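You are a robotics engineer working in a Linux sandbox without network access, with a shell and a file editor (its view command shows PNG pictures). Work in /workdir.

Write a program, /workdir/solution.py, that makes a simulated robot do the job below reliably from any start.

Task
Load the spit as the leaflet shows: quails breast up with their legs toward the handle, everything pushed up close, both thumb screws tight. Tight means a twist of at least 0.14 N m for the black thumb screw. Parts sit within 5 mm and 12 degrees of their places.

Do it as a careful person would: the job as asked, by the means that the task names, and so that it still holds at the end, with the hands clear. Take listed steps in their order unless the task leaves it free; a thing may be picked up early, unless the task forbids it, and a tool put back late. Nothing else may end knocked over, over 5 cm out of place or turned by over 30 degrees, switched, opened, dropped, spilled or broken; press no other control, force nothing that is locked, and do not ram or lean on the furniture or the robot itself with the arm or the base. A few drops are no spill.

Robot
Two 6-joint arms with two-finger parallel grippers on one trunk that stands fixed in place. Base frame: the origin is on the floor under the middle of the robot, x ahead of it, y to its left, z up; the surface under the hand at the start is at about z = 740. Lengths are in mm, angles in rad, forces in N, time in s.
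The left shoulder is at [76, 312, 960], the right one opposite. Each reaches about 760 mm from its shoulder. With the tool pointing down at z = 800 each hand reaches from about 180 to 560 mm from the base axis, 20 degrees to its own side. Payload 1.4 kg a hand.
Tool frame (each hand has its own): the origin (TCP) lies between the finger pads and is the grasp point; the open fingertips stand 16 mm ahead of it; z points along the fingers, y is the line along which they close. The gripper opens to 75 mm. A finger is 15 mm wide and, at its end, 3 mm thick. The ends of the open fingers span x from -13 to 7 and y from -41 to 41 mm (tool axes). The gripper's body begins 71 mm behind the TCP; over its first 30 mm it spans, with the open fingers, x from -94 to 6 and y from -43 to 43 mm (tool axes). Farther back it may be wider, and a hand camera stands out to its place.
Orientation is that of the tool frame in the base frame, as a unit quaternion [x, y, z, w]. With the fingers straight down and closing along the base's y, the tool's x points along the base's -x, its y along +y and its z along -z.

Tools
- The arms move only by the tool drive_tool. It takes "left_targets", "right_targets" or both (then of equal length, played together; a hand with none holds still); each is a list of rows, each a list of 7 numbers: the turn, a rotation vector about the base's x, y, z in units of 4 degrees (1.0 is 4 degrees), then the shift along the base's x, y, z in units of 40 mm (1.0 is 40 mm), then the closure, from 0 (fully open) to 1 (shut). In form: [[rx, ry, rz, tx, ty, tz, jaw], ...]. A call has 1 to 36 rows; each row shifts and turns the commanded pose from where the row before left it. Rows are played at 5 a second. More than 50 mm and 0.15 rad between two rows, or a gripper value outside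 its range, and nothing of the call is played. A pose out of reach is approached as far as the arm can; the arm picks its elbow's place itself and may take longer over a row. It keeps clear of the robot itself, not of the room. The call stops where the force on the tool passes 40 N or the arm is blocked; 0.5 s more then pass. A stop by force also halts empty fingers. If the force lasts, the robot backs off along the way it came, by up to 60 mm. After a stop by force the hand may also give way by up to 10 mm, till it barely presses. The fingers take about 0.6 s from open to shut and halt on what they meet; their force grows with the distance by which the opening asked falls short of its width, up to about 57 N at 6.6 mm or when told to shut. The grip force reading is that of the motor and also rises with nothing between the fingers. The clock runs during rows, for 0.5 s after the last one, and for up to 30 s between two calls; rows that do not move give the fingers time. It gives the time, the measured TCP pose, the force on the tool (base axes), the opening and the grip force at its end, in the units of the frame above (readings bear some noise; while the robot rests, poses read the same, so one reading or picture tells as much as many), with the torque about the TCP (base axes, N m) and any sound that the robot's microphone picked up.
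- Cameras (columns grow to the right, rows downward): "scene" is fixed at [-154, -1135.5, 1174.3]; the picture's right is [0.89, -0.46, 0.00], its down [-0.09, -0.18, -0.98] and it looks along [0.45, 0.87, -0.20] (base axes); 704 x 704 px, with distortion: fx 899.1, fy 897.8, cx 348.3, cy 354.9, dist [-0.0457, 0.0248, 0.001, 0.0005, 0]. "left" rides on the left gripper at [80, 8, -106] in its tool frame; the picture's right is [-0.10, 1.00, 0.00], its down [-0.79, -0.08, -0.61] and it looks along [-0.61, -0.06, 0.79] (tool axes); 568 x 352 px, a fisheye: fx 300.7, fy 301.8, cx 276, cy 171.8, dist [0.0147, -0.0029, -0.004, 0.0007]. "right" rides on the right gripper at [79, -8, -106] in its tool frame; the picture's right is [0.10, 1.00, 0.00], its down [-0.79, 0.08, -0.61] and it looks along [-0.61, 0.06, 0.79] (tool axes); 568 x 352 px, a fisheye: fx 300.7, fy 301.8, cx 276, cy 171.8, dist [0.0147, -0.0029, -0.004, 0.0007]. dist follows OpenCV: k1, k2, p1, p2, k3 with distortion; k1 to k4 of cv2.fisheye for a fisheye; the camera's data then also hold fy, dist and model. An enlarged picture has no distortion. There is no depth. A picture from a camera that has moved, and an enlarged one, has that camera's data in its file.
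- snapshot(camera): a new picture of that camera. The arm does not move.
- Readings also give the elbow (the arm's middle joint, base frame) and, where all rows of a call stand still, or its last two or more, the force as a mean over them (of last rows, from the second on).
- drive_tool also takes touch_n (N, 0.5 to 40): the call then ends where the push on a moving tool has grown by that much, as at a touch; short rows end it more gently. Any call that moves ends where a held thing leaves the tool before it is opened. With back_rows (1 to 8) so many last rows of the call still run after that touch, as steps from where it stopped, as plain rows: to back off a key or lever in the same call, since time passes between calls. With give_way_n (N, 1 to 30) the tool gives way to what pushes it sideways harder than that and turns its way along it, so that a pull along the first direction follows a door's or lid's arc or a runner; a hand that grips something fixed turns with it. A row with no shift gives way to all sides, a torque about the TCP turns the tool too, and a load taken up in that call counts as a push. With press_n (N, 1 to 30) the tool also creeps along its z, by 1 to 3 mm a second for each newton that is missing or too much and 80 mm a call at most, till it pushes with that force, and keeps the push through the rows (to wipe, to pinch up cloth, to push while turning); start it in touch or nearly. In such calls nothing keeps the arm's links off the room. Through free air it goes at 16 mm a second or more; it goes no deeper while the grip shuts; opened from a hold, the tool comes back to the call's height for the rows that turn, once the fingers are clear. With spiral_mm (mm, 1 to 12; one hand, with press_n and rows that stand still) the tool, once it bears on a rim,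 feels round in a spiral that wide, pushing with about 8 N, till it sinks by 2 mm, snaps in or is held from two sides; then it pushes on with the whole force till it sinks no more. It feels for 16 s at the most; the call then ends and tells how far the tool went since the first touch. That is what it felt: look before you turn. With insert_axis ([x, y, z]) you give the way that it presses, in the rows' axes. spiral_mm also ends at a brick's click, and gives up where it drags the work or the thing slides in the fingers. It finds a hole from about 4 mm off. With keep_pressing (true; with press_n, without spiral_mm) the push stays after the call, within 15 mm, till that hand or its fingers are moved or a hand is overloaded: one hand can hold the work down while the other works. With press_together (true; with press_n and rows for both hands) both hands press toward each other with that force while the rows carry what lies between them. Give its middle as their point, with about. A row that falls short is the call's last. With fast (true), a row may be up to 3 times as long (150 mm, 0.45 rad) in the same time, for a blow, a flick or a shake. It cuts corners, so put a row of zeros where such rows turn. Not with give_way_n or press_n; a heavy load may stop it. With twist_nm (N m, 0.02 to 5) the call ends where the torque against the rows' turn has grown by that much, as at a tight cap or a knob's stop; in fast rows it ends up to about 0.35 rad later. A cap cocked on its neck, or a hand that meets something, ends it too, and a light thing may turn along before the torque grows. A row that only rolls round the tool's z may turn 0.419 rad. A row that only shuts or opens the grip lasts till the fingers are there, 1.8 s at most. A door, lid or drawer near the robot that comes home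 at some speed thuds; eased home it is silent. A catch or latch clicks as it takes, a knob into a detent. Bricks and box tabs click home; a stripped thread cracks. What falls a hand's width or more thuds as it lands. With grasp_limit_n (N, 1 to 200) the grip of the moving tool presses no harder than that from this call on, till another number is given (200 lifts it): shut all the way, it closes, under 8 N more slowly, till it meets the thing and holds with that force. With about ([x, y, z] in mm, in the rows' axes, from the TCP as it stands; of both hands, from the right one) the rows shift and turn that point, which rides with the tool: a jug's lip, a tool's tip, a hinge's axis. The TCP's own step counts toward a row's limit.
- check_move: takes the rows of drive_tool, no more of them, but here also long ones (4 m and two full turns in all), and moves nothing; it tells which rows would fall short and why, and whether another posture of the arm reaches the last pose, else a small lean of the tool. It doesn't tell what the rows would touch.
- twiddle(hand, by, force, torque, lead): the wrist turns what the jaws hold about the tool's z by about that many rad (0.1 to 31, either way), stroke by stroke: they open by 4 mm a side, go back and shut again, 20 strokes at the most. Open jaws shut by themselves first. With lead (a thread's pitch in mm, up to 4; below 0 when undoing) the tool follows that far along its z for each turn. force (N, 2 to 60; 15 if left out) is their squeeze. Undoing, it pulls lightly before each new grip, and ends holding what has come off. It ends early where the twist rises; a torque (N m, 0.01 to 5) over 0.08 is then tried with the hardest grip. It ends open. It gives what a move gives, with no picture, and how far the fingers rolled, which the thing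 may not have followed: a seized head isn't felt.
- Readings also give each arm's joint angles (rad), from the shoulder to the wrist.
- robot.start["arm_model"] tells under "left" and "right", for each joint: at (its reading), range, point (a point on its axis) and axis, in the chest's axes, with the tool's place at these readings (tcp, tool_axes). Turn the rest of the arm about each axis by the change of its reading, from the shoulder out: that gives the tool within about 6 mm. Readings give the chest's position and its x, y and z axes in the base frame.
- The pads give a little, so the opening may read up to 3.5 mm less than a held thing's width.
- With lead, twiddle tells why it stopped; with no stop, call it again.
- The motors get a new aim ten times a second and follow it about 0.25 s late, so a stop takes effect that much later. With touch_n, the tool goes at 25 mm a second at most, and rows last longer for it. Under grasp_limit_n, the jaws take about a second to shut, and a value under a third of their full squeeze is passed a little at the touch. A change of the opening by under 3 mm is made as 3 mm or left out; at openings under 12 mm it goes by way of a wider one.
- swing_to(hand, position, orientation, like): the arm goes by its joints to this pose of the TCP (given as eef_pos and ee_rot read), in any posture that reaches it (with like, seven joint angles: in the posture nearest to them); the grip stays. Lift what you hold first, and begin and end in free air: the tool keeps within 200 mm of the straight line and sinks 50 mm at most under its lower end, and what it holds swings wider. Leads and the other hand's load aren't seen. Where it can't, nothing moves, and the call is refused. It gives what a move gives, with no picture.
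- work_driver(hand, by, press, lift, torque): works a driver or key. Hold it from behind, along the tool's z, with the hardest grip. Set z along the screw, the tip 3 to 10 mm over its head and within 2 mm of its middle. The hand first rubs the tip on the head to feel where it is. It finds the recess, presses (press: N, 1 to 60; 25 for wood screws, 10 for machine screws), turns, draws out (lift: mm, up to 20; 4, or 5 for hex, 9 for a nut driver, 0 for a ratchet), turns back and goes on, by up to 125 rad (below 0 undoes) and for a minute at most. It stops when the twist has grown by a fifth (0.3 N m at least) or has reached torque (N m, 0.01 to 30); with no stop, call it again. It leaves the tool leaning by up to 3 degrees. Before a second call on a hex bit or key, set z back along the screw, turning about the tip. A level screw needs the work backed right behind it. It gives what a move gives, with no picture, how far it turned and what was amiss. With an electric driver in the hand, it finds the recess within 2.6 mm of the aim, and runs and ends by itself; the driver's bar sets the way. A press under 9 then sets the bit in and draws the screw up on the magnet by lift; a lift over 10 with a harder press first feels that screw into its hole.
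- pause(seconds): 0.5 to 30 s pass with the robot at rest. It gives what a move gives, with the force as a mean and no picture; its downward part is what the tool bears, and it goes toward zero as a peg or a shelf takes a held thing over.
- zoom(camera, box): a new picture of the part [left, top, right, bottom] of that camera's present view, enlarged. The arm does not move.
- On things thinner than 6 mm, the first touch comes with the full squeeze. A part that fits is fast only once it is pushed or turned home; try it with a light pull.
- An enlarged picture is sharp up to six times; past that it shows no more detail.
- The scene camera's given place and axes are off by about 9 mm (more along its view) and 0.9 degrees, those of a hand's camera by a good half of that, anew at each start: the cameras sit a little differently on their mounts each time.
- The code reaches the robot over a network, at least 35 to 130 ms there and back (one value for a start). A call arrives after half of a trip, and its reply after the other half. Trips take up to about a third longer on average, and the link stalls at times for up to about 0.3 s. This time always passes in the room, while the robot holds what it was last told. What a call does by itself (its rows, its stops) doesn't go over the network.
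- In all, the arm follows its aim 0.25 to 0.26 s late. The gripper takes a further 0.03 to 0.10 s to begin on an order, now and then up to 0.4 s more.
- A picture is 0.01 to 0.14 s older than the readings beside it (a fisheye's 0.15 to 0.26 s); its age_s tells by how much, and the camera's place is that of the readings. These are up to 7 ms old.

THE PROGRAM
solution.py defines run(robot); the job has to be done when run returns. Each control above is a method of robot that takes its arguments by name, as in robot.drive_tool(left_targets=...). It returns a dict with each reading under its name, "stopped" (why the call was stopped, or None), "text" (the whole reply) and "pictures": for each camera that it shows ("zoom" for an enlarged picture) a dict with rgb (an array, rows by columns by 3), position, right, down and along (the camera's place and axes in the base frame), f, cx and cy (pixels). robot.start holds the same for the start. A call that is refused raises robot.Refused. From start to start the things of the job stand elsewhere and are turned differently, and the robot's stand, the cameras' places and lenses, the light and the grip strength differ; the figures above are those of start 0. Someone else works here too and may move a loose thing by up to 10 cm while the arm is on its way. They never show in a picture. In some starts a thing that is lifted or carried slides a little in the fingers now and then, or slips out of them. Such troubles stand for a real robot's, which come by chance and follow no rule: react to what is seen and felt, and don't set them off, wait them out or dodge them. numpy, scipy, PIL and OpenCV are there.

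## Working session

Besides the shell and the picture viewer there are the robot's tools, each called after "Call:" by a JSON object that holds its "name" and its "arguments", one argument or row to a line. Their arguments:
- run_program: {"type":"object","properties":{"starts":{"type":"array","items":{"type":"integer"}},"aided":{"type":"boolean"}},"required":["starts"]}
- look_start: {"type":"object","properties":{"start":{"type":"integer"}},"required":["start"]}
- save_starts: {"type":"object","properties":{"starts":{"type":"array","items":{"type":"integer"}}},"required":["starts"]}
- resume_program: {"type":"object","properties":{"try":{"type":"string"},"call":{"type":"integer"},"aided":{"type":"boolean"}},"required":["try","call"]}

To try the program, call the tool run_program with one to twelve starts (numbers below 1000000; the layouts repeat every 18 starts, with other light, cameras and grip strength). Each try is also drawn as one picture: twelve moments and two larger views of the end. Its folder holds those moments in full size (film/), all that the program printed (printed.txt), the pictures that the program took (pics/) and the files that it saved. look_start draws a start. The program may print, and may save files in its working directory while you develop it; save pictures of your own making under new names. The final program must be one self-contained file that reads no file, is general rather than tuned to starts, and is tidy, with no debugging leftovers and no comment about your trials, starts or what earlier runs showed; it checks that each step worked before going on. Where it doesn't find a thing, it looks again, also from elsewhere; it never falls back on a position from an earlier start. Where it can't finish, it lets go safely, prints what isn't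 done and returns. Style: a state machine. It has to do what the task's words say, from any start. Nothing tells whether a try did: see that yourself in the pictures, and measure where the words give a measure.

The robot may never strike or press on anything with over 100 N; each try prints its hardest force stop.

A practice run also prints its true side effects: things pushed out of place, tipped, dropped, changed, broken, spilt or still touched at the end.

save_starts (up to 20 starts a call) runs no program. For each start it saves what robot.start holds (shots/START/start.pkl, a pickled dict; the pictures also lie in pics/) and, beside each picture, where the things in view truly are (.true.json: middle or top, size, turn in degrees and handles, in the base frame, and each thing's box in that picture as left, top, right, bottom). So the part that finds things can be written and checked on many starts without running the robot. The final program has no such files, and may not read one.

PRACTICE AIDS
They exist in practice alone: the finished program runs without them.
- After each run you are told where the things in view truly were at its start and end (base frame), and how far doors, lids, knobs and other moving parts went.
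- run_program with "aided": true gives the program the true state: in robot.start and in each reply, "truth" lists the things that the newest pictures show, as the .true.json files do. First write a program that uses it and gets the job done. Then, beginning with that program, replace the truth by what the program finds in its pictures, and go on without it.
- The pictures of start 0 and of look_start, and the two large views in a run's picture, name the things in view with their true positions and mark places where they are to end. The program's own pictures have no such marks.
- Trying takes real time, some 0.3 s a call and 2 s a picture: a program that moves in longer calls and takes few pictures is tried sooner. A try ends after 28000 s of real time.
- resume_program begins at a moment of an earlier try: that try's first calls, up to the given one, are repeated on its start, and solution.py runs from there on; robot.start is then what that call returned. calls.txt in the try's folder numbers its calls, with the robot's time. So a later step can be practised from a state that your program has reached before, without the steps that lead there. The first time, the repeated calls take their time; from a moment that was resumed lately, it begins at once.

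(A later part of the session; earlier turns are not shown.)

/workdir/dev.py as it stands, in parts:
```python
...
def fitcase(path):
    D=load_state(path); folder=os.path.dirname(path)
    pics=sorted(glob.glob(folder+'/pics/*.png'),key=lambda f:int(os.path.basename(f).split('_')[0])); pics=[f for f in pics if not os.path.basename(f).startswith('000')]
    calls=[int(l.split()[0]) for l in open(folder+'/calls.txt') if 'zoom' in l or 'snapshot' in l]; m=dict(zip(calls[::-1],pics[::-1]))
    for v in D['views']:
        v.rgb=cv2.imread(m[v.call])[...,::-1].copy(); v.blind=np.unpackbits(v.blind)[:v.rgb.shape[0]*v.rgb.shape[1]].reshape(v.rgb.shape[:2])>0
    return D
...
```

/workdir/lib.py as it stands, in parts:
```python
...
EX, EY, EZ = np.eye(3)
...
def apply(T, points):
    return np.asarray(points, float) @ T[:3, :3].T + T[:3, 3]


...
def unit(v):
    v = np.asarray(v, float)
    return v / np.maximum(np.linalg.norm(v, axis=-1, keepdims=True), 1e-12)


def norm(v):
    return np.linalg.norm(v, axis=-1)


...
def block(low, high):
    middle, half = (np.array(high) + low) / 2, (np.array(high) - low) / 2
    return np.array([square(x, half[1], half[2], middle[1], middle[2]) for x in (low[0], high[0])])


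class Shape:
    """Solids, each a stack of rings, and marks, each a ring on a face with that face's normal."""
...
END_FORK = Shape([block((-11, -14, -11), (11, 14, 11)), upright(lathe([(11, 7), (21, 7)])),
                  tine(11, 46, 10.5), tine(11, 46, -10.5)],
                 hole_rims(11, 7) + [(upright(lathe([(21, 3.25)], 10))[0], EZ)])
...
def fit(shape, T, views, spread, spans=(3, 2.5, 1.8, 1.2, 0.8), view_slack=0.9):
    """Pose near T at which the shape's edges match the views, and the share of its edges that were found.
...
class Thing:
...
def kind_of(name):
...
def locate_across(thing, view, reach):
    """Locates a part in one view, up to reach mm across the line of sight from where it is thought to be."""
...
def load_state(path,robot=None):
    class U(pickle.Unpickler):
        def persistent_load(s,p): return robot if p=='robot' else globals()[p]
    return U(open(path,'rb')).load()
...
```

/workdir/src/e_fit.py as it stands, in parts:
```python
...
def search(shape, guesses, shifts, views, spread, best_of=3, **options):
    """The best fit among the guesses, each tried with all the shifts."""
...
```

View /workdir/v/a.png

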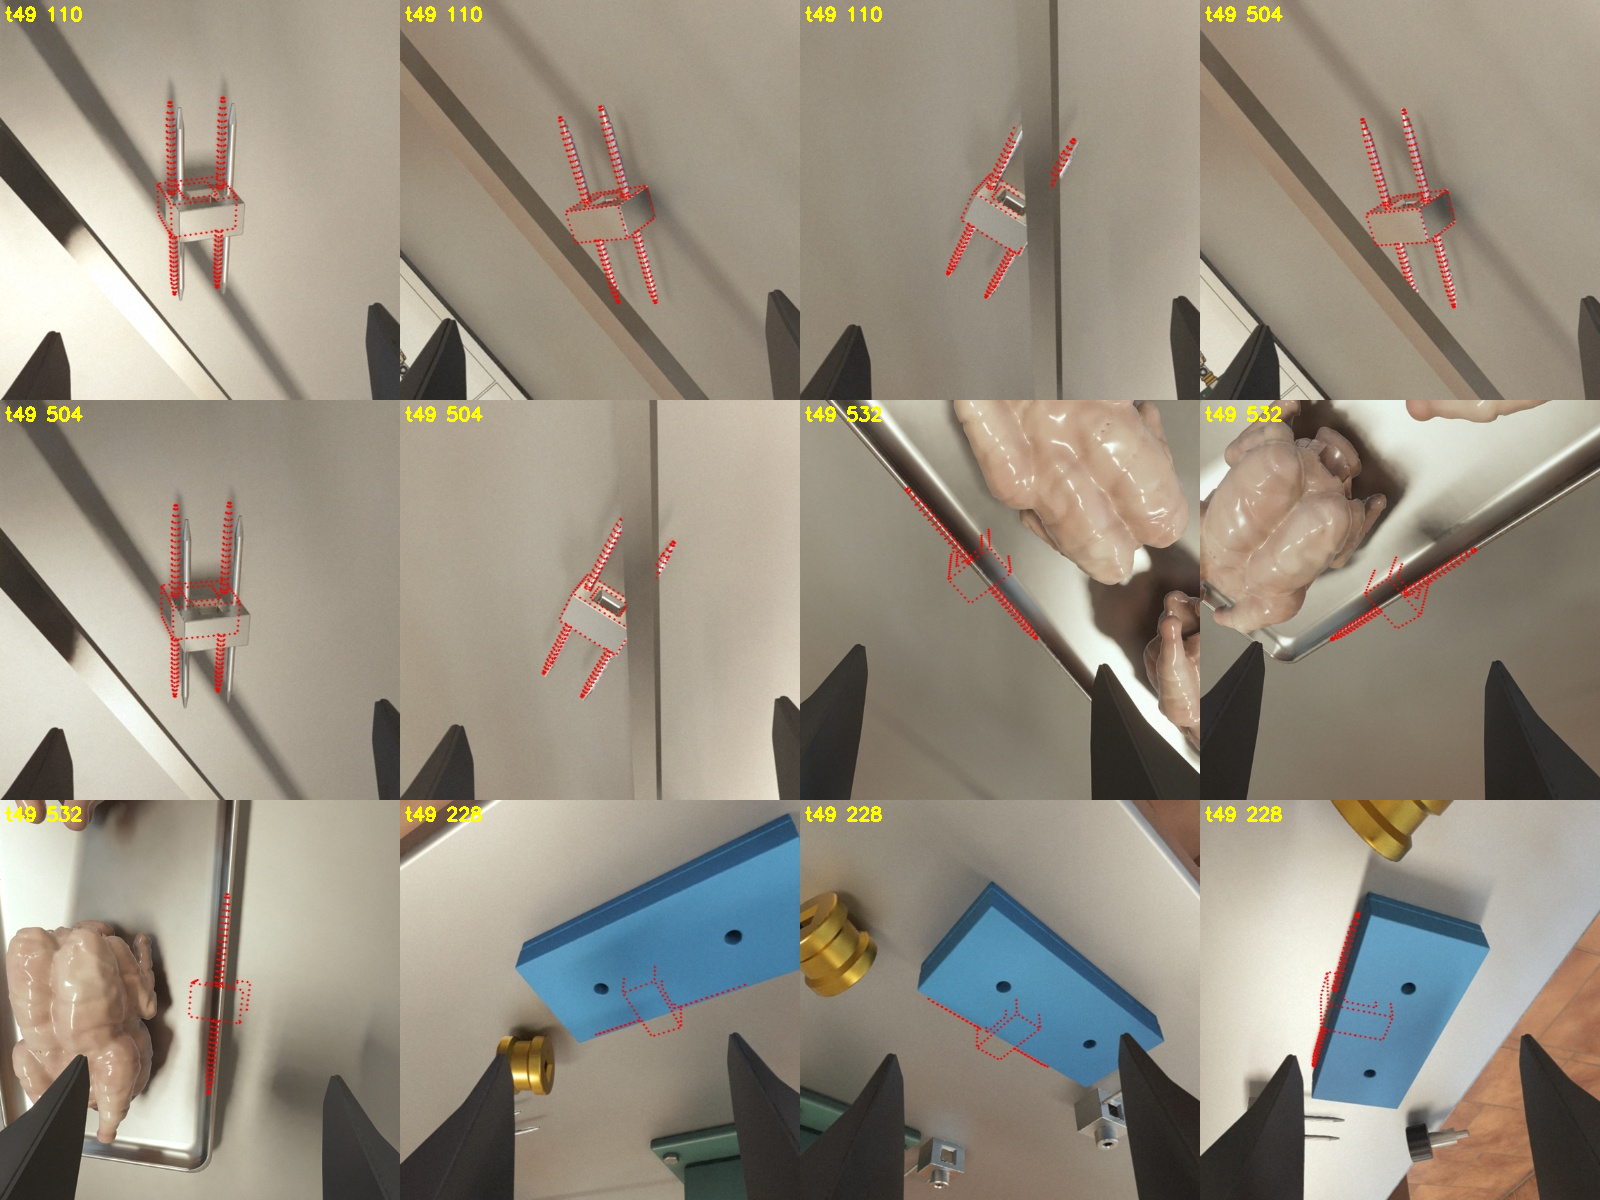

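```bash
cd /workdir && cat src/e_fit.py | sed -n 40,140p; cat > t68.py <<'E'
from dev import *
import re
rows=[]
for f in sorted(glob.glob('runs/04[89]_*/f*_fit_at_spot_[de][on].pkl')+glob.glob('runs/05*/f*_fit_at_spot_[de][on].pkl')):
    D=load_state(f)
    if not .36<D['f']<.6 or len(D['views'])!=3: continue
    name=D['name']; T=D['T']
    if D['truth']:
        t=np.array(re.search(r'\[(.*?)\]',D['truth']).group(1).split(','),float); c=apply(T,(17.5,0,5)) if name=='end fork' else T[:3,3]
        true=norm((c-t)[:2])<14
    else: true=False
    D=fitcase(f); th=Thing(name,kind_of(name).shape,T); per=[]
    for v in D['views']:
        sight=unit(th.place-v.eye); level=unit(np.cross(sight,EZ))
        per.append(locate_across(th,v,5)[1])
    rows.append((true,D['f'],np.mean(per),np.median(per),min(per),name[0],f[5:22]))
for r in sorted(rows): print(int(r[0]),*['%.2f'%x for x in r[1:5]],*r[5:])
E
timeout 550 python t68.py > o1.txt; paste - - - < o1.txt
```

```text
FAINT_EDGE = 0.012


def fit(shape, T, views, spread, spans=(3, 2.5, 1.8, 1.2, 0.8), view_slack=0.9):
    """Pose near T at which the shape's edges match the views, and the share of its edges that were found.

    spread is how far the pose may stray: turns about and shifts along the shape's axes."""
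    first = T
    shifts = np.zeros((len(views), 2))
    found = 0.0
    for span in spans:
        size = 6 + shifts.size
        weights = np.r_[np.asarray(spread, float) ** -2, np.full(shifts.size, view_slack ** -2)]
        matrix = np.diag(weights)
        slope = -weights * np.r_[difference(inverse(first) @ T, np.eye(4)), shifts.ravel()]
        lines = []
        for i, view in enumerate(views):
            points, pixels, normals = edges_in_view(shape, T, view)
            if len(points) < 8:
                continue
            scale = view.scale(T[:3, 3])
            offsets, clear = edge_offsets(view, pixels + shifts[i] * scale, normals, max(span * scale, 2.0))
            moved = np.stack([((view.project(points + axis) - pixels) * normals).sum(1) for axis in T[:3, :3].T], 1)
            rows = np.zeros((len(points), size))
            rows[:, :3], rows[:, 3:6] = np.cross(apply(inverse(T), points), moved) / scale, moved / scale
            rows[:, 6 + 2 * i:8 + 2 * i] = normals
            lines.append(np.c_[rows, offsets / scale, clear, np.full(len(points), max(0.35 * span, 0.8 / scale))])
        if not lines:
            return T, 0.0
        lines = np.concatenate(lines)
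        rows, offsets, clear, noise = lines[:, :size], *lines[:, size:].T
        step = np.zeros(size)
        for _ in range(4):
            agree = clear / (1 + ((offsets - rows @ step) / noise) ** 2) ** 2
            weighted = rows.T * agree / (3 * noise) ** 2
            step = np.linalg.solve(matrix + weighted @ rows, slope + weighted @ offsets)
        T = T @ pose(turn(step[:3]), step[3:6])
        shifts += step[6:].reshape(-1, 2)
        found = np.mean(clear * (np.abs(offsets - rows @ step) < 1.5 * noise))
    return T, found


@functools.lru_cache(maxsize=14)
def edge_maps(view, shrink):
    """For eight edge directions, how near each pixel of the shrunk picture is to such an edge, less the clutter."""
    blind = view.blind[::shrink, ::shrink]
    slopes = view.slopes(0.9 * shrink)[::shrink, ::shrink].reshape(*blind.shape, 2, 3)
    channel = (slopes ** 2).sum(2).argmax(2)
    slope = np.take_along_axis(slopes, channel[..., None, None], 3)[..., 0]
    strength, angle = cv2.cartToPolar(slope[..., 0], slope[..., 1])
    pixels = np.stack(np.meshgrid(*map(np.arange, blind.shape[::-1])), -1)
    way = np.dstack([np.cos(angle), np.sin(angle)])
    crest = (strength >= sample(strength, pixels + way)) & (strength >= sample(strength, pixels - way))
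    faint = max(FAINT_EDGE * 1.3, 3.5 * float(np.median(strength)))
    clear = (crest & ~blind) * strength ** 2 / (strength ** 2 + faint ** 2)
    maps = []
    for k in range(8):
        near = clear * cv2.pow(np.cos(angle - k * np.pi / 8), 14)
        near = cv2.GaussianBlur(cv2.dilate(near, np.ones((3, 3), np.uint8)), (0, 0), 0.8)
        maps.append(np.pad(100 * (near - 0.7 * cv2.blur(near, (31, 31))), 1).round().astype(np.int8))
    return np.array(maps)


def grid(reach, step=2.0):
    """Shifts that fill a box with the given half sizes."""
    axes = [np.arange(-(r // step), r // step + 1) * step for r in reach]
    return np.stack(np.meshgrid(*axes), -1).reshape(-1, 3)


def match(shape, T, shifts, views):
    """How well the shape's edges match the views at T, for each of the shifts."""
    total, weight = np.zeros(len(shifts)), 1e-9
    for view in views:
        _, pixels, normals = edges_in_view(shape, T, view)
        if len(pixels) < 8:
            continue
        every = len(pixels) // 90 + 1
        shrink = max(1, int(view.scale(T[:3, 3]) / 1.2))
        maps = edge_maps(view, shrink)
        moves = np.rint((view.project(T[:3, 3] + shifts) - view.project(T[:3, 3])) / shrink).clip(-999, 999).astype(int)
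        _, first, back = np.unique(moves @ [1, 2048], return_index=True, return_inverse=True)
        spots, moves = np.rint(pixels[::every] / shrink).astype(np.int32) + 1, moves[first].astype(np.int32)
        bins = np.rint(np.arctan2(normals[::every, 1], normals[::every, 0]) * 8 / np.pi).astype(int) % 8
        _, height, width = maps.shape
        rows = (spots[:, 1:] + moves[:, 1]).clip(0, height - 1) + (bins[:, None] * height).astype(np.int32)
        scores = maps.take(rows * width + (spots[:, :1] + moves[:, 0]).clip(0, width - 1))
        total += scores.sum(0, dtype=np.int32)[back] * (0.01 * len(pixels) / len(spots))
        weight += len(pixels)
    return total / weight


def search(shape, guesses, shifts, views, spread, best_of=3, **options):
    """The best fit among the guesses, each tried with all the shifts."""
    tried = []
    for T in guesses:
        scores = match(shape, T, shifts, views) - 0.001 * norm(shifts)
        tried.append((scores.max(), shifted(T, shifts[scores.argmax()])))
    tried.sort(key=lambda entry: -entry[0])
    return max((fit(shape, T, views, spread, **options) for _, T in tried[:best_of]), key=lambda result: result[1])
0 0.36 0.38 0.40 0.33 d 054_start49/f0777	0 0.36 0.46 0.46 0.42 e 048_start13/f0119	0 0.36 0.39 0.40 0.32 d 049_start15/f0956
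0 0.36 0.38 0.34 0.33 d 054_start42/f0101	0 0.36 0.40 0.38 0.34 d 054_start21/f0158	0 0.36 0.40 0.43 0.27 d 049_start4/f0130_
0 0.36 0.38 0.41 0.33 d 054_start41/f0120	0 0.36 0.40 0.40 0.38 d 050_start20/f0119	0 0.36 0.58 0.58 0.26 d 054_start25/f0101
0 0.36 0.46 0.47 0.40 e 054_start49/f0504	0 0.37 0.44 0.50 0.33 d 054_start36/f0194	0 0.37 0.36 0.36 0.35 d 054_start48/f0203
0 0.37 0.29 0.29 0.29 d 054_start21/f0168	0 0.37 0.17 0.20 0.07 d 054_start21/f0187	0 0.37 0.42 0.44 0.35 d 050_start30/f0146
0 0.37 0.45 0.44 0.43 d 048_start14/f0150	0 0.37 0.38 0.36 0.36 d 049_start3/f0110_	0 0.37 0.40 0.35 0.35 d 049_start15/f0110
0 0.37 0.40 0.39 0.32 d 054_start42/f0963	0 0.37 0.42 0.40 0.34 d 048_start14/f0101	0 0.37 0.44 0.42 0.41 d 048_start1/f0119_
0 0.37 0.38 0.37 0.33 d 054_start21/f0101	0 0.37 0.42 0.42 0.41 e 050_start45/f1464	0 0.37 0.49 0.47 0.47 e 054_start49/f0361
0 0.37 0.46 0.45 0.43 d 049_start14/f0130	0 0.37 0.41 0.43 0.35 d 050_start24/f0149	0 0.37 0.40 0.39 0.38 d 049_start3/f0128_
0 0.38 0.43 0.41 0.37 d 050_start23/f0110	0 0.38 0.37 0.37 0.32 d 054_start48/f0336	0 0.38 0.44 0.45 0.38 d 048_start10/f0129
0 0.38 0.37 0.42 0.26 d 048_start2/f0138_	0 0.38 0.38 0.33 0.31 d 049_start15/f0166	0 0.38 0.49 0.49 0.43 e 054_start49/f0110
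0 0.38 0.37 0.31 0.31 d 048_start6/f0101_	0 0.38 0.43 0.45 0.34 d 048_start11/f0110	0 0.38 0.40 0.42 0.34 d 050_start28/f0138
0 0.38 0.51 0.51 0.48 e 050_start31/f0101	0 0.38 0.39 0.38 0.37 d 054_start33/f0150	0 0.39 0.49 0.50 0.46 e 048_start14/f0141
0 0.39 0.39 0.37 0.31 d 054_start41/f0101	0 0.39 0.44 0.44 0.43 e 054_start53/f0160	0 0.39 0.39 0.37 0.32 d 049_start1/f0128_
0 0.39 0.42 0.44 0.35 e 048_start2/f0984_	0 0.39 0.48 0.48 0.42 e 054_start48/f0119	0 0.39 0.50 0.54 0.39 e 049_start4/f0358_
0 0.39 0.42 0.40 0.32 d 050_start31/f0128	0 0.39 0.42 0.42 0.41 d 050_start30/f0110	0 0.39 0.42 0.45 0.34 d 054_start19/f0128
0 0.39 0.49 0.52 0.28 d 050_start24/f0102	0 0.39 0.40 0.39 0.31 d 049_start7/f0110_	0 0.39 0.44 0.43 0.36 d 054_start25/f0128
0 0.39 0.39 0.38 0.35 e 054_start36/f0185	0 0.39 0.42 0.44 0.37 e 048_start1/f0328_	0 0.40 0.40 0.42 0.30 d 050_start45/f0101
0 0.40 0.45 0.47 0.36 d 048_start13/f0128	0 0.40 0.44 0.43 0.43 d 049_start1/f0110_	0 0.40 0.44 0.47 0.37 d 048_start10/f0120
0 0.40 0.51 0.49 0.47 d 054_start36/f0232	0 0.40 0.43 0.41 0.40 d 048_start6/f0119_	0 0.40 0.50 0.51 0.48 e 048_start13/f0329
0 0.40 0.49 0.48 0.47 d 054_start49/f0523	0 0.40 0.50 0.50 0.49 e 049_start0/f0348_	0 0.41 0.42 0.44 0.32 d 054_start63/f0101
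0 0.41 0.43 0.41 0.41 d 050_start34/f0119	0 0.41 0.43 0.40 0.38 d 048_start12/f0130	0 0.41 0.49 0.49 0.42 e 048_start10/f0101
0 0.41 0.47 0.50 0.39 d 054_start32/f0101	0 0.41 0.53 0.44 0.39 d 049_start15/f0147	0 0.41 0.46 0.51 0.25 d 054_start49/f0493
0 0.41 0.44 0.44 0.40 d 054_start63/f0287	0 0.41 0.44 0.40 0.37 d 048_start1/f0128_	0 0.41 0.44 0.45 0.41 d 049_start13/f0119
0 0.42 0.40 0.38 0.33 d 049_start0/f0128_	0 0.42 0.44 0.41 0.40 d 050_start22/f0110	0 0.42 0.50 0.46 0.46 d 054_start49/f0541
0 0.42 0.47 0.44 0.40 e 049_start15/f0947	0 0.42 0.50 0.47 0.45 e 054_start49/f0119	0 0.42 0.45 0.46 0.42 d 049_start8/f0110_
0 0.42 0.47 0.47 0.46 e 049_start14/f0150	0 0.42 0.44 0.41 0.41 d 048_start6/f0139_	0 0.43 0.41 0.42 0.32 d 050_start34/f0110
0 0.43 0.46 0.44 0.42 e 054_start33/f0169	0 0.43 0.45 0.46 0.40 d 054_start42/f0119	0 0.43 0.45 0.46 0.37 e 054_start49/f0797
0 0.43 0.45 0.48 0.36 d 050_start29/f0119	0 0.43 0.41 0.44 0.31 d 048_start13/f0479	0 0.43 0.44 0.47 0.36 d 054_start49/f0350
0 0.43 0.53 0.50 0.49 e 048_start13/f0489	0 0.43 0.46 0.48 0.43 d 048_start27/f0120	0 0.43 0.44 0.44 0.35 d 054_start42/f0128
0 0.43 0.51 0.52 0.40 e 050_start45/f0321	0 0.43 0.52 0.47 0.39 e 049_start7/f0962_	0 0.43 0.00 0.00 0.00 d 054_start63/f0111
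0 0.43 0.43 0.44 0.40 d 054_start63/f0121	0 0.44 0.48 0.46 0.40 e 048_start11/f0101	0 0.44 0.48 0.47 0.42 e 054_start21/f0130
0 0.44 0.44 0.47 0.37 d 050_start45/f1475	0 0.44 0.27 0.36 0.06 d 054_start49/f0228	0 0.44 0.54 0.51 0.46 e 054_start36/f0176
0 0.44 0.56 0.61 0.43 d 054_start49/f0664	0 0.44 0.52 0.50 0.50 d 054_start49/f0787	0 0.44 0.45 0.49 0.35 d 048_start27/f0111
0 0.44 0.46 0.49 0.39 d 054_start48/f0101	0 0.44 0.44 0.45 0.41 d 050_start28/f0120	0 0.44 0.44 0.40 0.36 d 054_start25/f0119
0 0.45 0.48 0.50 0.41 d 054_start49/f0532	0 0.45 0.44 0.48 0.37 d 050_start45/f0110	0 0.45 0.47 0.53 0.36 e 048_start12/f0110
0 0.45 0.46 0.44 0.43 e 050_start45/f0129	0 0.45 0.53 0.54 0.52 d 054_start63/f0323	0 0.45 0.47 0.52 0.33 e 049_start13/f0137
0 0.45 0.49 0.45 0.43 d 049_start7/f0119_	0 0.45 0.54 0.55 0.46 e 050_start29/f0110	0 0.45 0.49 0.49 0.45 e 050_start34/f0128
0 0.46 0.51 0.51 0.42 e 048_start1/f0137_	0 0.46 0.48 0.47 0.46 d 050_start24/f0091	0 0.46 0.53 0.52 0.44 d 054_start49/f0514
0 0.46 0.51 0.49 0.49 d 054_start19/f0101	0 0.46 0.48 0.46 0.45 e 049_start14/f0121	0 0.46 0.47 0.44 0.43 e 049_start4/f0159_
0 0.46 0.53 0.54 0.45 e 050_start35/f0141	0 0.46 0.48 0.52 0.40 d 054_start63/f0314	0 0.46 0.51 0.50 0.49 e 054_start33/f0130
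0 0.47 0.51 0.51 0.50 e 050_start30/f0101	0 0.47 0.55 0.57 0.50 e 049_start8/f0119_	0 0.47 0.48 0.46 0.44 e 048_start14/f0121
0 0.47 0.52 0.51 0.41 e 050_start45/f0120	0 0.47 0.55 0.56 0.46 e 048_start27/f0130	0 0.47 0.51 0.52 0.38 e 049_start17/f0141
0 0.48 0.51 0.51 0.45 e 050_start26/f0137	0 0.48 0.51 0.52 0.49 e 048_start12/f0148	0 0.48 0.49 0.48 0.44 e 050_start28/f0111
0 0.49 0.48 0.44 0.43 e 054_start36/f0367	0 0.49 0.54 0.50 0.49 e 050_start20/f0110	0 0.49 0.49 0.53 0.40 e 049_start0/f0156_
0 0.49 0.51 0.48 0.46 e 048_start1/f0110_	0 0.49 0.54 0.59 0.41 e 054_start41/f0129	0 0.49 0.53 0.52 0.49 e 050_start30/f0119
0 0.49 0.46 0.45 0.38 e 050_start28/f0101	0 0.49 0.50 0.51 0.41 e 048_start17/f0150	0 0.49 0.50 0.54 0.40 e 054_start63/f0429
0 0.49 0.54 0.53 0.51 e 050_start22/f0128	0 0.50 0.50 0.53 0.43 e 054_start63/f0140	0 0.50 0.52 0.53 0.50 e 054_start21/f0110
0 0.50 0.56 0.60 0.46 e 048_start13/f0101	0 0.50 0.57 0.51 0.50 e 049_start8/f0101_	0 0.50 0.55 0.59 0.45 e 049_start13/f0101
0 0.50 0.51 0.52 0.48 e 050_start20/f0129	0 0.50 0.54 0.57 0.40 e 054_start32/f0110	0 0.50 0.50 0.53 0.44 e 050_start29/f0101
0 0.50 0.52 0.50 0.49 d 054_start49/f0674	0 0.50 0.53 0.54 0.49 d 048_start13/f0470	0 0.50 0.60 0.60 0.56 e 049_start15/f0119
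0 0.50 0.60 0.60 0.55 e 054_start48/f0110	0 0.50 0.48 0.43 0.43 e 050_start34/f0148	0 0.50 0.52 0.53 0.47 e 050_start26/f0110
0 0.51 0.53 0.53 0.43 e 049_start1/f0119_	0 0.51 0.56 0.59 0.50 e 050_start23/f0148	0 0.51 0.51 0.52 0.42 e 048_start27/f0101
0 0.51 0.41 0.33 0.29 d 048_start2/f0129_	0 0.51 0.54 0.55 0.47 e 049_start1/f0101_	0 0.51 0.56 0.53 0.50 e 048_start11/f0119
0 0.51 0.54 0.48 0.45 e 054_start41/f0148	0 0.52 0.54 0.53 0.47 e 050_start31/f0119	0 0.52 0.55 0.56 0.49 e 048_start6/f0110_
0 0.52 0.57 0.52 0.45 e 050_start23/f0120	0 0.52 0.58 0.57 0.56 e 050_start35/f0101	0 0.52 0.54 0.52 0.47 e 049_start3/f0101_
0 0.52 0.55 0.57 0.52 e 050_start24/f0111	0 0.53 0.54 0.54 0.53 e 049_start15/f0128	0 0.53 0.55 0.55 0.46 e 048_start2/f0101_
0 0.53 0.55 0.55 0.44 e 054_start63/f0131	0 0.53 0.60 0.68 0.37 e 054_start42/f0953	0 0.53 0.52 0.51 0.41 e 054_start42/f0156
0 0.53 0.58 0.58 0.57 e 049_start3/f0119_	0 0.53 0.57 0.58 0.52 e 049_start7/f0101_	0 0.53 0.55 0.54 0.54 e 054_start32/f0119
0 0.53 0.53 0.52 0.51 e 050_start22/f0137	0 0.54 0.57 0.51 0.45 d 054_start41/f0091	0 0.54 0.55 0.54 0.51 e 048_start17/f0101
0 0.54 0.61 0.61 0.59 e 048_start10/f0111	0 0.55 0.51 0.53 0.46 e 054_start19/f0110	0 0.55 0.57 0.59 0.53 e 054_start53/f0101
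0 0.55 0.54 0.54 0.47 e 048_start6/f0129_	0 0.55 0.57 0.49 0.48 e 050_start24/f0139	0 0.55 0.52 0.53 0.45 e 054_start42/f0110
0 0.55 0.56 0.58 0.50 e 054_start25/f0137	0 0.55 0.55 0.54 0.45 e 049_start7/f0128_	0 0.56 0.55 0.57 0.45 e 054_start25/f0110
0 0.56 0.58 0.60 0.54 e 049_start17/f0101	0 0.57 0.58 0.58 0.57 e 048_start2/f0147_	0 0.57 0.56 0.53 0.52 e 054_start19/f0119
1 0.36 0.41 0.40 0.38 d 054_start49/f0645	1 0.40 0.42 0.43 0.34 d 054_start49/f0797	1 0.42 0.44 0.50 0.32 d 048_start13/f0489
1 0.43 0.52 0.54 0.47 d 054_start48/f0370	1 0.43 0.49 0.48 0.37 d 049_start13/f0258	1 0.43 0.63 0.64 0.59 d 048_start13/f0119
1 0.47 0.64 0.65 0.60 e 054_start21/f0139	1 0.47 0.56 0.63 0.36 d 054_start36/f0128	1 0.49 0.63 0.62 0.59 d 048_start13/f0329
1 0.49 0.66 0.66 0.65 e 048_start13/f0137	1 0.50 0.60 0.59 0.58 d 054_start49/f0110	1 0.50 0.64 0.64 0.60 d 050_start45/f0120
1 0.50 0.76 0.75 0.73 e 050_start31/f0137	1 0.50 0.64 0.64 0.63 d 054_start49/f0361	1 0.51 0.60 0.62 0.55 e 050_start24/f0129
1 0.52 0.66 0.65 0.61 d 049_start13/f0137	1 0.52 0.56 0.55 0.53 d 054_start36/f0185	1 0.53 0.68 0.70 0.63 d 050_start31/f0101
1 0.53 0.68 0.68 0.66 d 054_start49/f0119	1 0.53 0.67 0.69 0.61 d 048_start14/f0141	1 0.54 0.65 0.68 0.60 e 054_start32/f0128
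1 0.54 0.72 0.69 0.69 e 048_start17/f0334	1 0.54 0.63 0.60 0.59 e 050_start24/f0149	1 0.54 0.60 0.61 0.49 d 054_start36/f0367
1 0.55 0.62 0.63 0.61 e 048_start1/f0338_	1 0.55 0.63 0.60 0.59 e 049_start4/f0121_	1 0.55 0.67 0.66 0.64 e 048_start14/f0101
1 0.55 0.65 0.65 0.58 d 049_start14/f0150	1 0.55 0.68 0.67 0.67 d 049_start0/f0348_	1 0.56 0.66 0.65 0.64 e 049_start14/f0101
1 0.56 0.66 0.67 0.57 e 054_start49/f0128	1 0.56 0.58 0.57 0.56 e 054_start36/f0166	1 0.56 0.61 0.61 0.61 d 054_start53/f0160
1 0.57 0.69 0.68 0.64 e 049_start14/f0130	1 0.57 0.61 0.60 0.58 e 050_start35/f0131	1 0.57 0.65 0.67 0.62 e 050_start20/f0101
1 0.57 0.66 0.62 0.57 e 050_start26/f0128	1 0.58 0.68 0.70 0.60 d 049_start8/f0119_	1 0.58 0.76 0.78 0.72 d 050_start20/f0110
1 0.58 0.60 0.57 0.57 d 050_start26/f0110	1 0.58 0.64 0.64 0.62 d 050_start34/f0128	1 0.58 0.64 0.63 0.63 d 048_start12/f0110
1 0.58 0.63 0.61 0.59 d 054_start41/f0129	1 0.58 0.61 0.64 0.55 e 050_start34/f0119	1 0.59 0.72 0.69 0.67 d 048_start27/f0130
1 0.59 0.70 0.67 0.64 e 054_start32/f0101	1 0.59 0.62 0.62 0.61 d 050_start45/f0129	1 0.59 0.72 0.74 0.67 e 050_start35/f0121
1 0.59 0.63 0.62 0.59 d 049_start4/f0358_	1 0.59 0.67 0.71 0.58 d 048_start13/f0101	1 0.59 0.73 0.72 0.67 d 050_start45/f0321
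1 0.59 0.62 0.60 0.60 e 048_start12/f0157	1 0.60 0.74 0.71 0.67 e 054_start41/f0110	1 0.60 0.65 0.64 0.63 d 048_start10/f0101
```

```bash
cd /workdir && cat > t68.py <<'E'
from dev import *
import re
rows=[]; B={'end fork':Shape(END_FORK.pieces[:0]+[block((-11,-14,-11),(11,14,11))]),'double fork':Shape([block((-7,-14,-11),(7,14,11))])}
for f in sorted(glob.glob('runs/04[89]_*/f*_fit_at_spot_[de][on].pkl')+glob.glob('runs/05*/f*_fit_at_spot_[de][on].pkl')):
    D=load_state(f)
    if not .38<D['f']<.62 or len(D['views'])!=3: continue
    o=f[:-6]+('en' if f[-6:-4]=='do' else 'do')+'.pkl'
    if os.path.exists(o) and load_state(o)['f']>D['f']: continue
    name=D['name']; T=D['T']
    if D['truth']:
        t=np.array(re.search(r'\[(.*?)\]',D['truth']).group(1).split(','),float); c=apply(T,(17.5,0,5)) if name=='end fork' else T[:3,3]
        true=norm((c-t)[:2])<14
    else: true=False
    D=fitcase(f); th=Thing(name,kind_of(name).shape,T); per=[]
    for v in D['views']:
        Tv,a=locate_across(th,v,5); per.append((a,fit(B[name],Tv,[v],(.01,.01,.01,.3,.3,.3),spans=(1.2,.8),view_slack=.05)[1]))
    rows.append((true,*np.mean(per,0)[::-1],D['f'],name[0],f[5:22]))
for r in sorted(rows): print(int(r[0]),*['%.2f'%x for x in r[1:4]],*r[4:])
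E
timeout 550 python t68.py > o1.txt; paste - - - < o1.txt
```

```text
0 0.00 0.00 0.43 d 054_start63/f0111	0 0.02 0.52 0.44 d 054_start49/f0787	0 0.03 0.53 0.45 d 054_start63/f0323
0 0.04 0.48 0.46 d 050_start24/f0091	0 0.05 0.39 0.38 d 054_start33/f0150	0 0.05 0.49 0.40 d 054_start49/f0523
0 0.05 0.44 0.41 d 054_start63/f0287	0 0.05 0.51 0.40 d 054_start36/f0232	0 0.06 0.52 0.50 d 054_start49/f0674
0 0.06 0.56 0.44 d 054_start49/f0664	0 0.06 0.53 0.46 d 054_start49/f0514	0 0.06 0.50 0.42 d 054_start49/f0541
0 0.09 0.27 0.44 d 054_start49/f0228	0 0.09 0.53 0.50 d 048_start13/f0470	0 0.09 0.48 0.45 d 054_start49/f0532
0 0.10 0.41 0.43 d 048_start13/f0479	0 0.11 0.48 0.46 d 054_start63/f0314	0 0.14 0.57 0.54 d 054_start41/f0091
0 0.15 0.42 0.39 e 048_start2/f0984_	0 0.15 0.47 0.42 e 049_start15/f0947	0 0.18 0.44 0.43 d 054_start49/f0350
0 0.20 0.53 0.41 d 049_start15/f0147	0 0.25 0.54 0.44 e 054_start36/f0176	0 0.26 0.41 0.51 d 048_start2/f0129_
0 0.30 0.45 0.43 e 054_start49/f0797	0 0.32 0.46 0.41 d 054_start49/f0493	0 0.35 0.42 0.39 e 048_start1/f0328_
0 0.40 0.49 0.39 d 050_start24/f0102	0 0.43 0.52 0.43 e 049_start7/f0962_	0 0.52 0.53 0.43 e 048_start13/f0489
0 0.54 0.60 0.53 e 054_start42/f0953	1 0.21 0.52 0.43 d 054_start48/f0370	1 0.22 0.49 0.43 d 049_start13/f0258
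1 0.46 0.61 0.56 d 054_start53/f0160	1 0.49 0.68 0.61 e 054_start42/f0963	1 0.50 0.67 0.59 d 048_start13/f0101
1 0.50 0.64 0.50 d 050_start45/f0120	1 0.52 0.56 0.52 d 054_start36/f0185	1 0.52 0.56 0.47 d 054_start36/f0128
1 0.54 0.63 0.58 d 054_start41/f0129	1 0.54 0.61 0.58 e 050_start34/f0119	1 0.55 0.69 0.61 d 049_start13/f0101
1 0.55 0.58 0.56 e 054_start36/f0166	1 0.58 0.72 0.62 d 048_start11/f0101	1 0.58 0.66 0.56 e 054_start49/f0128
1 0.58 0.68 0.62 d 048_start12/f0148	1 0.58 0.62 0.62 d 050_start26/f0137	1 0.59 0.68 0.53 d 054_start49/f0119
1 0.59 0.62 0.55 e 048_start1/f0338_	1 0.59 0.61 0.57 e 050_start35/f0131	1 0.59 0.63 0.59 d 049_start4/f0358_
1 0.59 0.62 0.59 d 050_start45/f0129	1 0.59 0.66 0.52 d 049_start13/f0137	1 0.59 0.60 0.58 d 050_start26/f0110
1 0.61 0.64 0.58 d 048_start12/f0110	1 0.62 0.60 0.50 d 054_start49/f0110	1 0.62 0.62 0.59 e 048_start12/f0157
1 0.63 0.68 0.58 d 049_start8/f0119_	1 0.63 0.66 0.49 e 048_start13/f0137	1 0.63 0.65 0.54 e 054_start32/f0128
1 0.64 0.61 0.60 d 050_start28/f0101	1 0.64 0.70 0.59 e 054_start32/f0101	1 0.64 0.68 0.55 d 049_start0/f0348_
1 0.64 0.72 0.62 e 049_start1/f0110_	1 0.64 0.64 0.58 d 050_start34/f0128	1 0.64 0.60 0.51 e 050_start24/f0129
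1 0.65 0.67 0.60 d 048_start14/f0121	1 0.65 0.66 0.61 d 049_start14/f0121	1 0.65 0.66 0.61 e 050_start23/f0130
1 0.66 0.68 0.61 d 050_start35/f0141	1 0.66 0.65 0.60 d 048_start10/f0101	1 0.66 0.63 0.49 d 048_start13/f0329
1 0.67 0.70 0.61 e 049_start13/f0110	1 0.67 0.76 0.58 d 050_start20/f0110	1 0.68 0.60 0.54 d 054_start36/f0367
1 0.68 0.63 0.55 e 049_start4/f0121_	1 0.70 0.64 0.61 e 054_start36/f0137	1 0.70 0.69 0.60 e 048_start14/f0150
1 0.71 0.68 0.61 e 054_start63/f0101	1 0.71 0.63 0.43 d 048_start13/f0119	1 0.71 0.76 0.50 e 050_start31/f0137
1 0.71 0.64 0.47 e 054_start21/f0139	1 0.71 0.78 0.61 d 054_start48/f0110	1 0.71 0.73 0.62 e 048_start10/f0129
1 0.72 0.64 0.50 d 054_start49/f0361	1 0.72 0.65 0.55 d 049_start14/f0150	1 0.74 0.71 0.61 e 048_start13/f0128
1 0.74 0.74 0.60 e 054_start41/f0110	1 0.75 0.85 0.61 e 054_start42/f0998	1 0.75 0.66 0.56 e 049_start14/f0101
1 0.75 0.66 0.57 e 050_start26/f0128	1 0.75 0.68 0.61 e 049_start17/f0131	1 0.75 0.67 0.55 e 048_start14/f0101
1 0.76 0.72 0.59 d 048_start27/f0130	1 0.76 0.71 0.62 e 050_start22/f0119	1 0.77 0.65 0.57 e 050_start20/f0101
1 0.77 0.63 0.54 e 050_start24/f0149	1 0.77 0.73 0.59 d 050_start45/f0321	1 0.77 0.69 0.57 e 049_start14/f0130
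1 0.77 0.72 0.54 e 048_start17/f0334	1 0.79 0.72 0.59 e 050_start35/f0121	1 0.79 0.68 0.53 d 050_start31/f0101
1 0.79 0.78 0.61 e 048_start13/f0644	1 0.79 0.67 0.53 d 048_start14/f0141	
```

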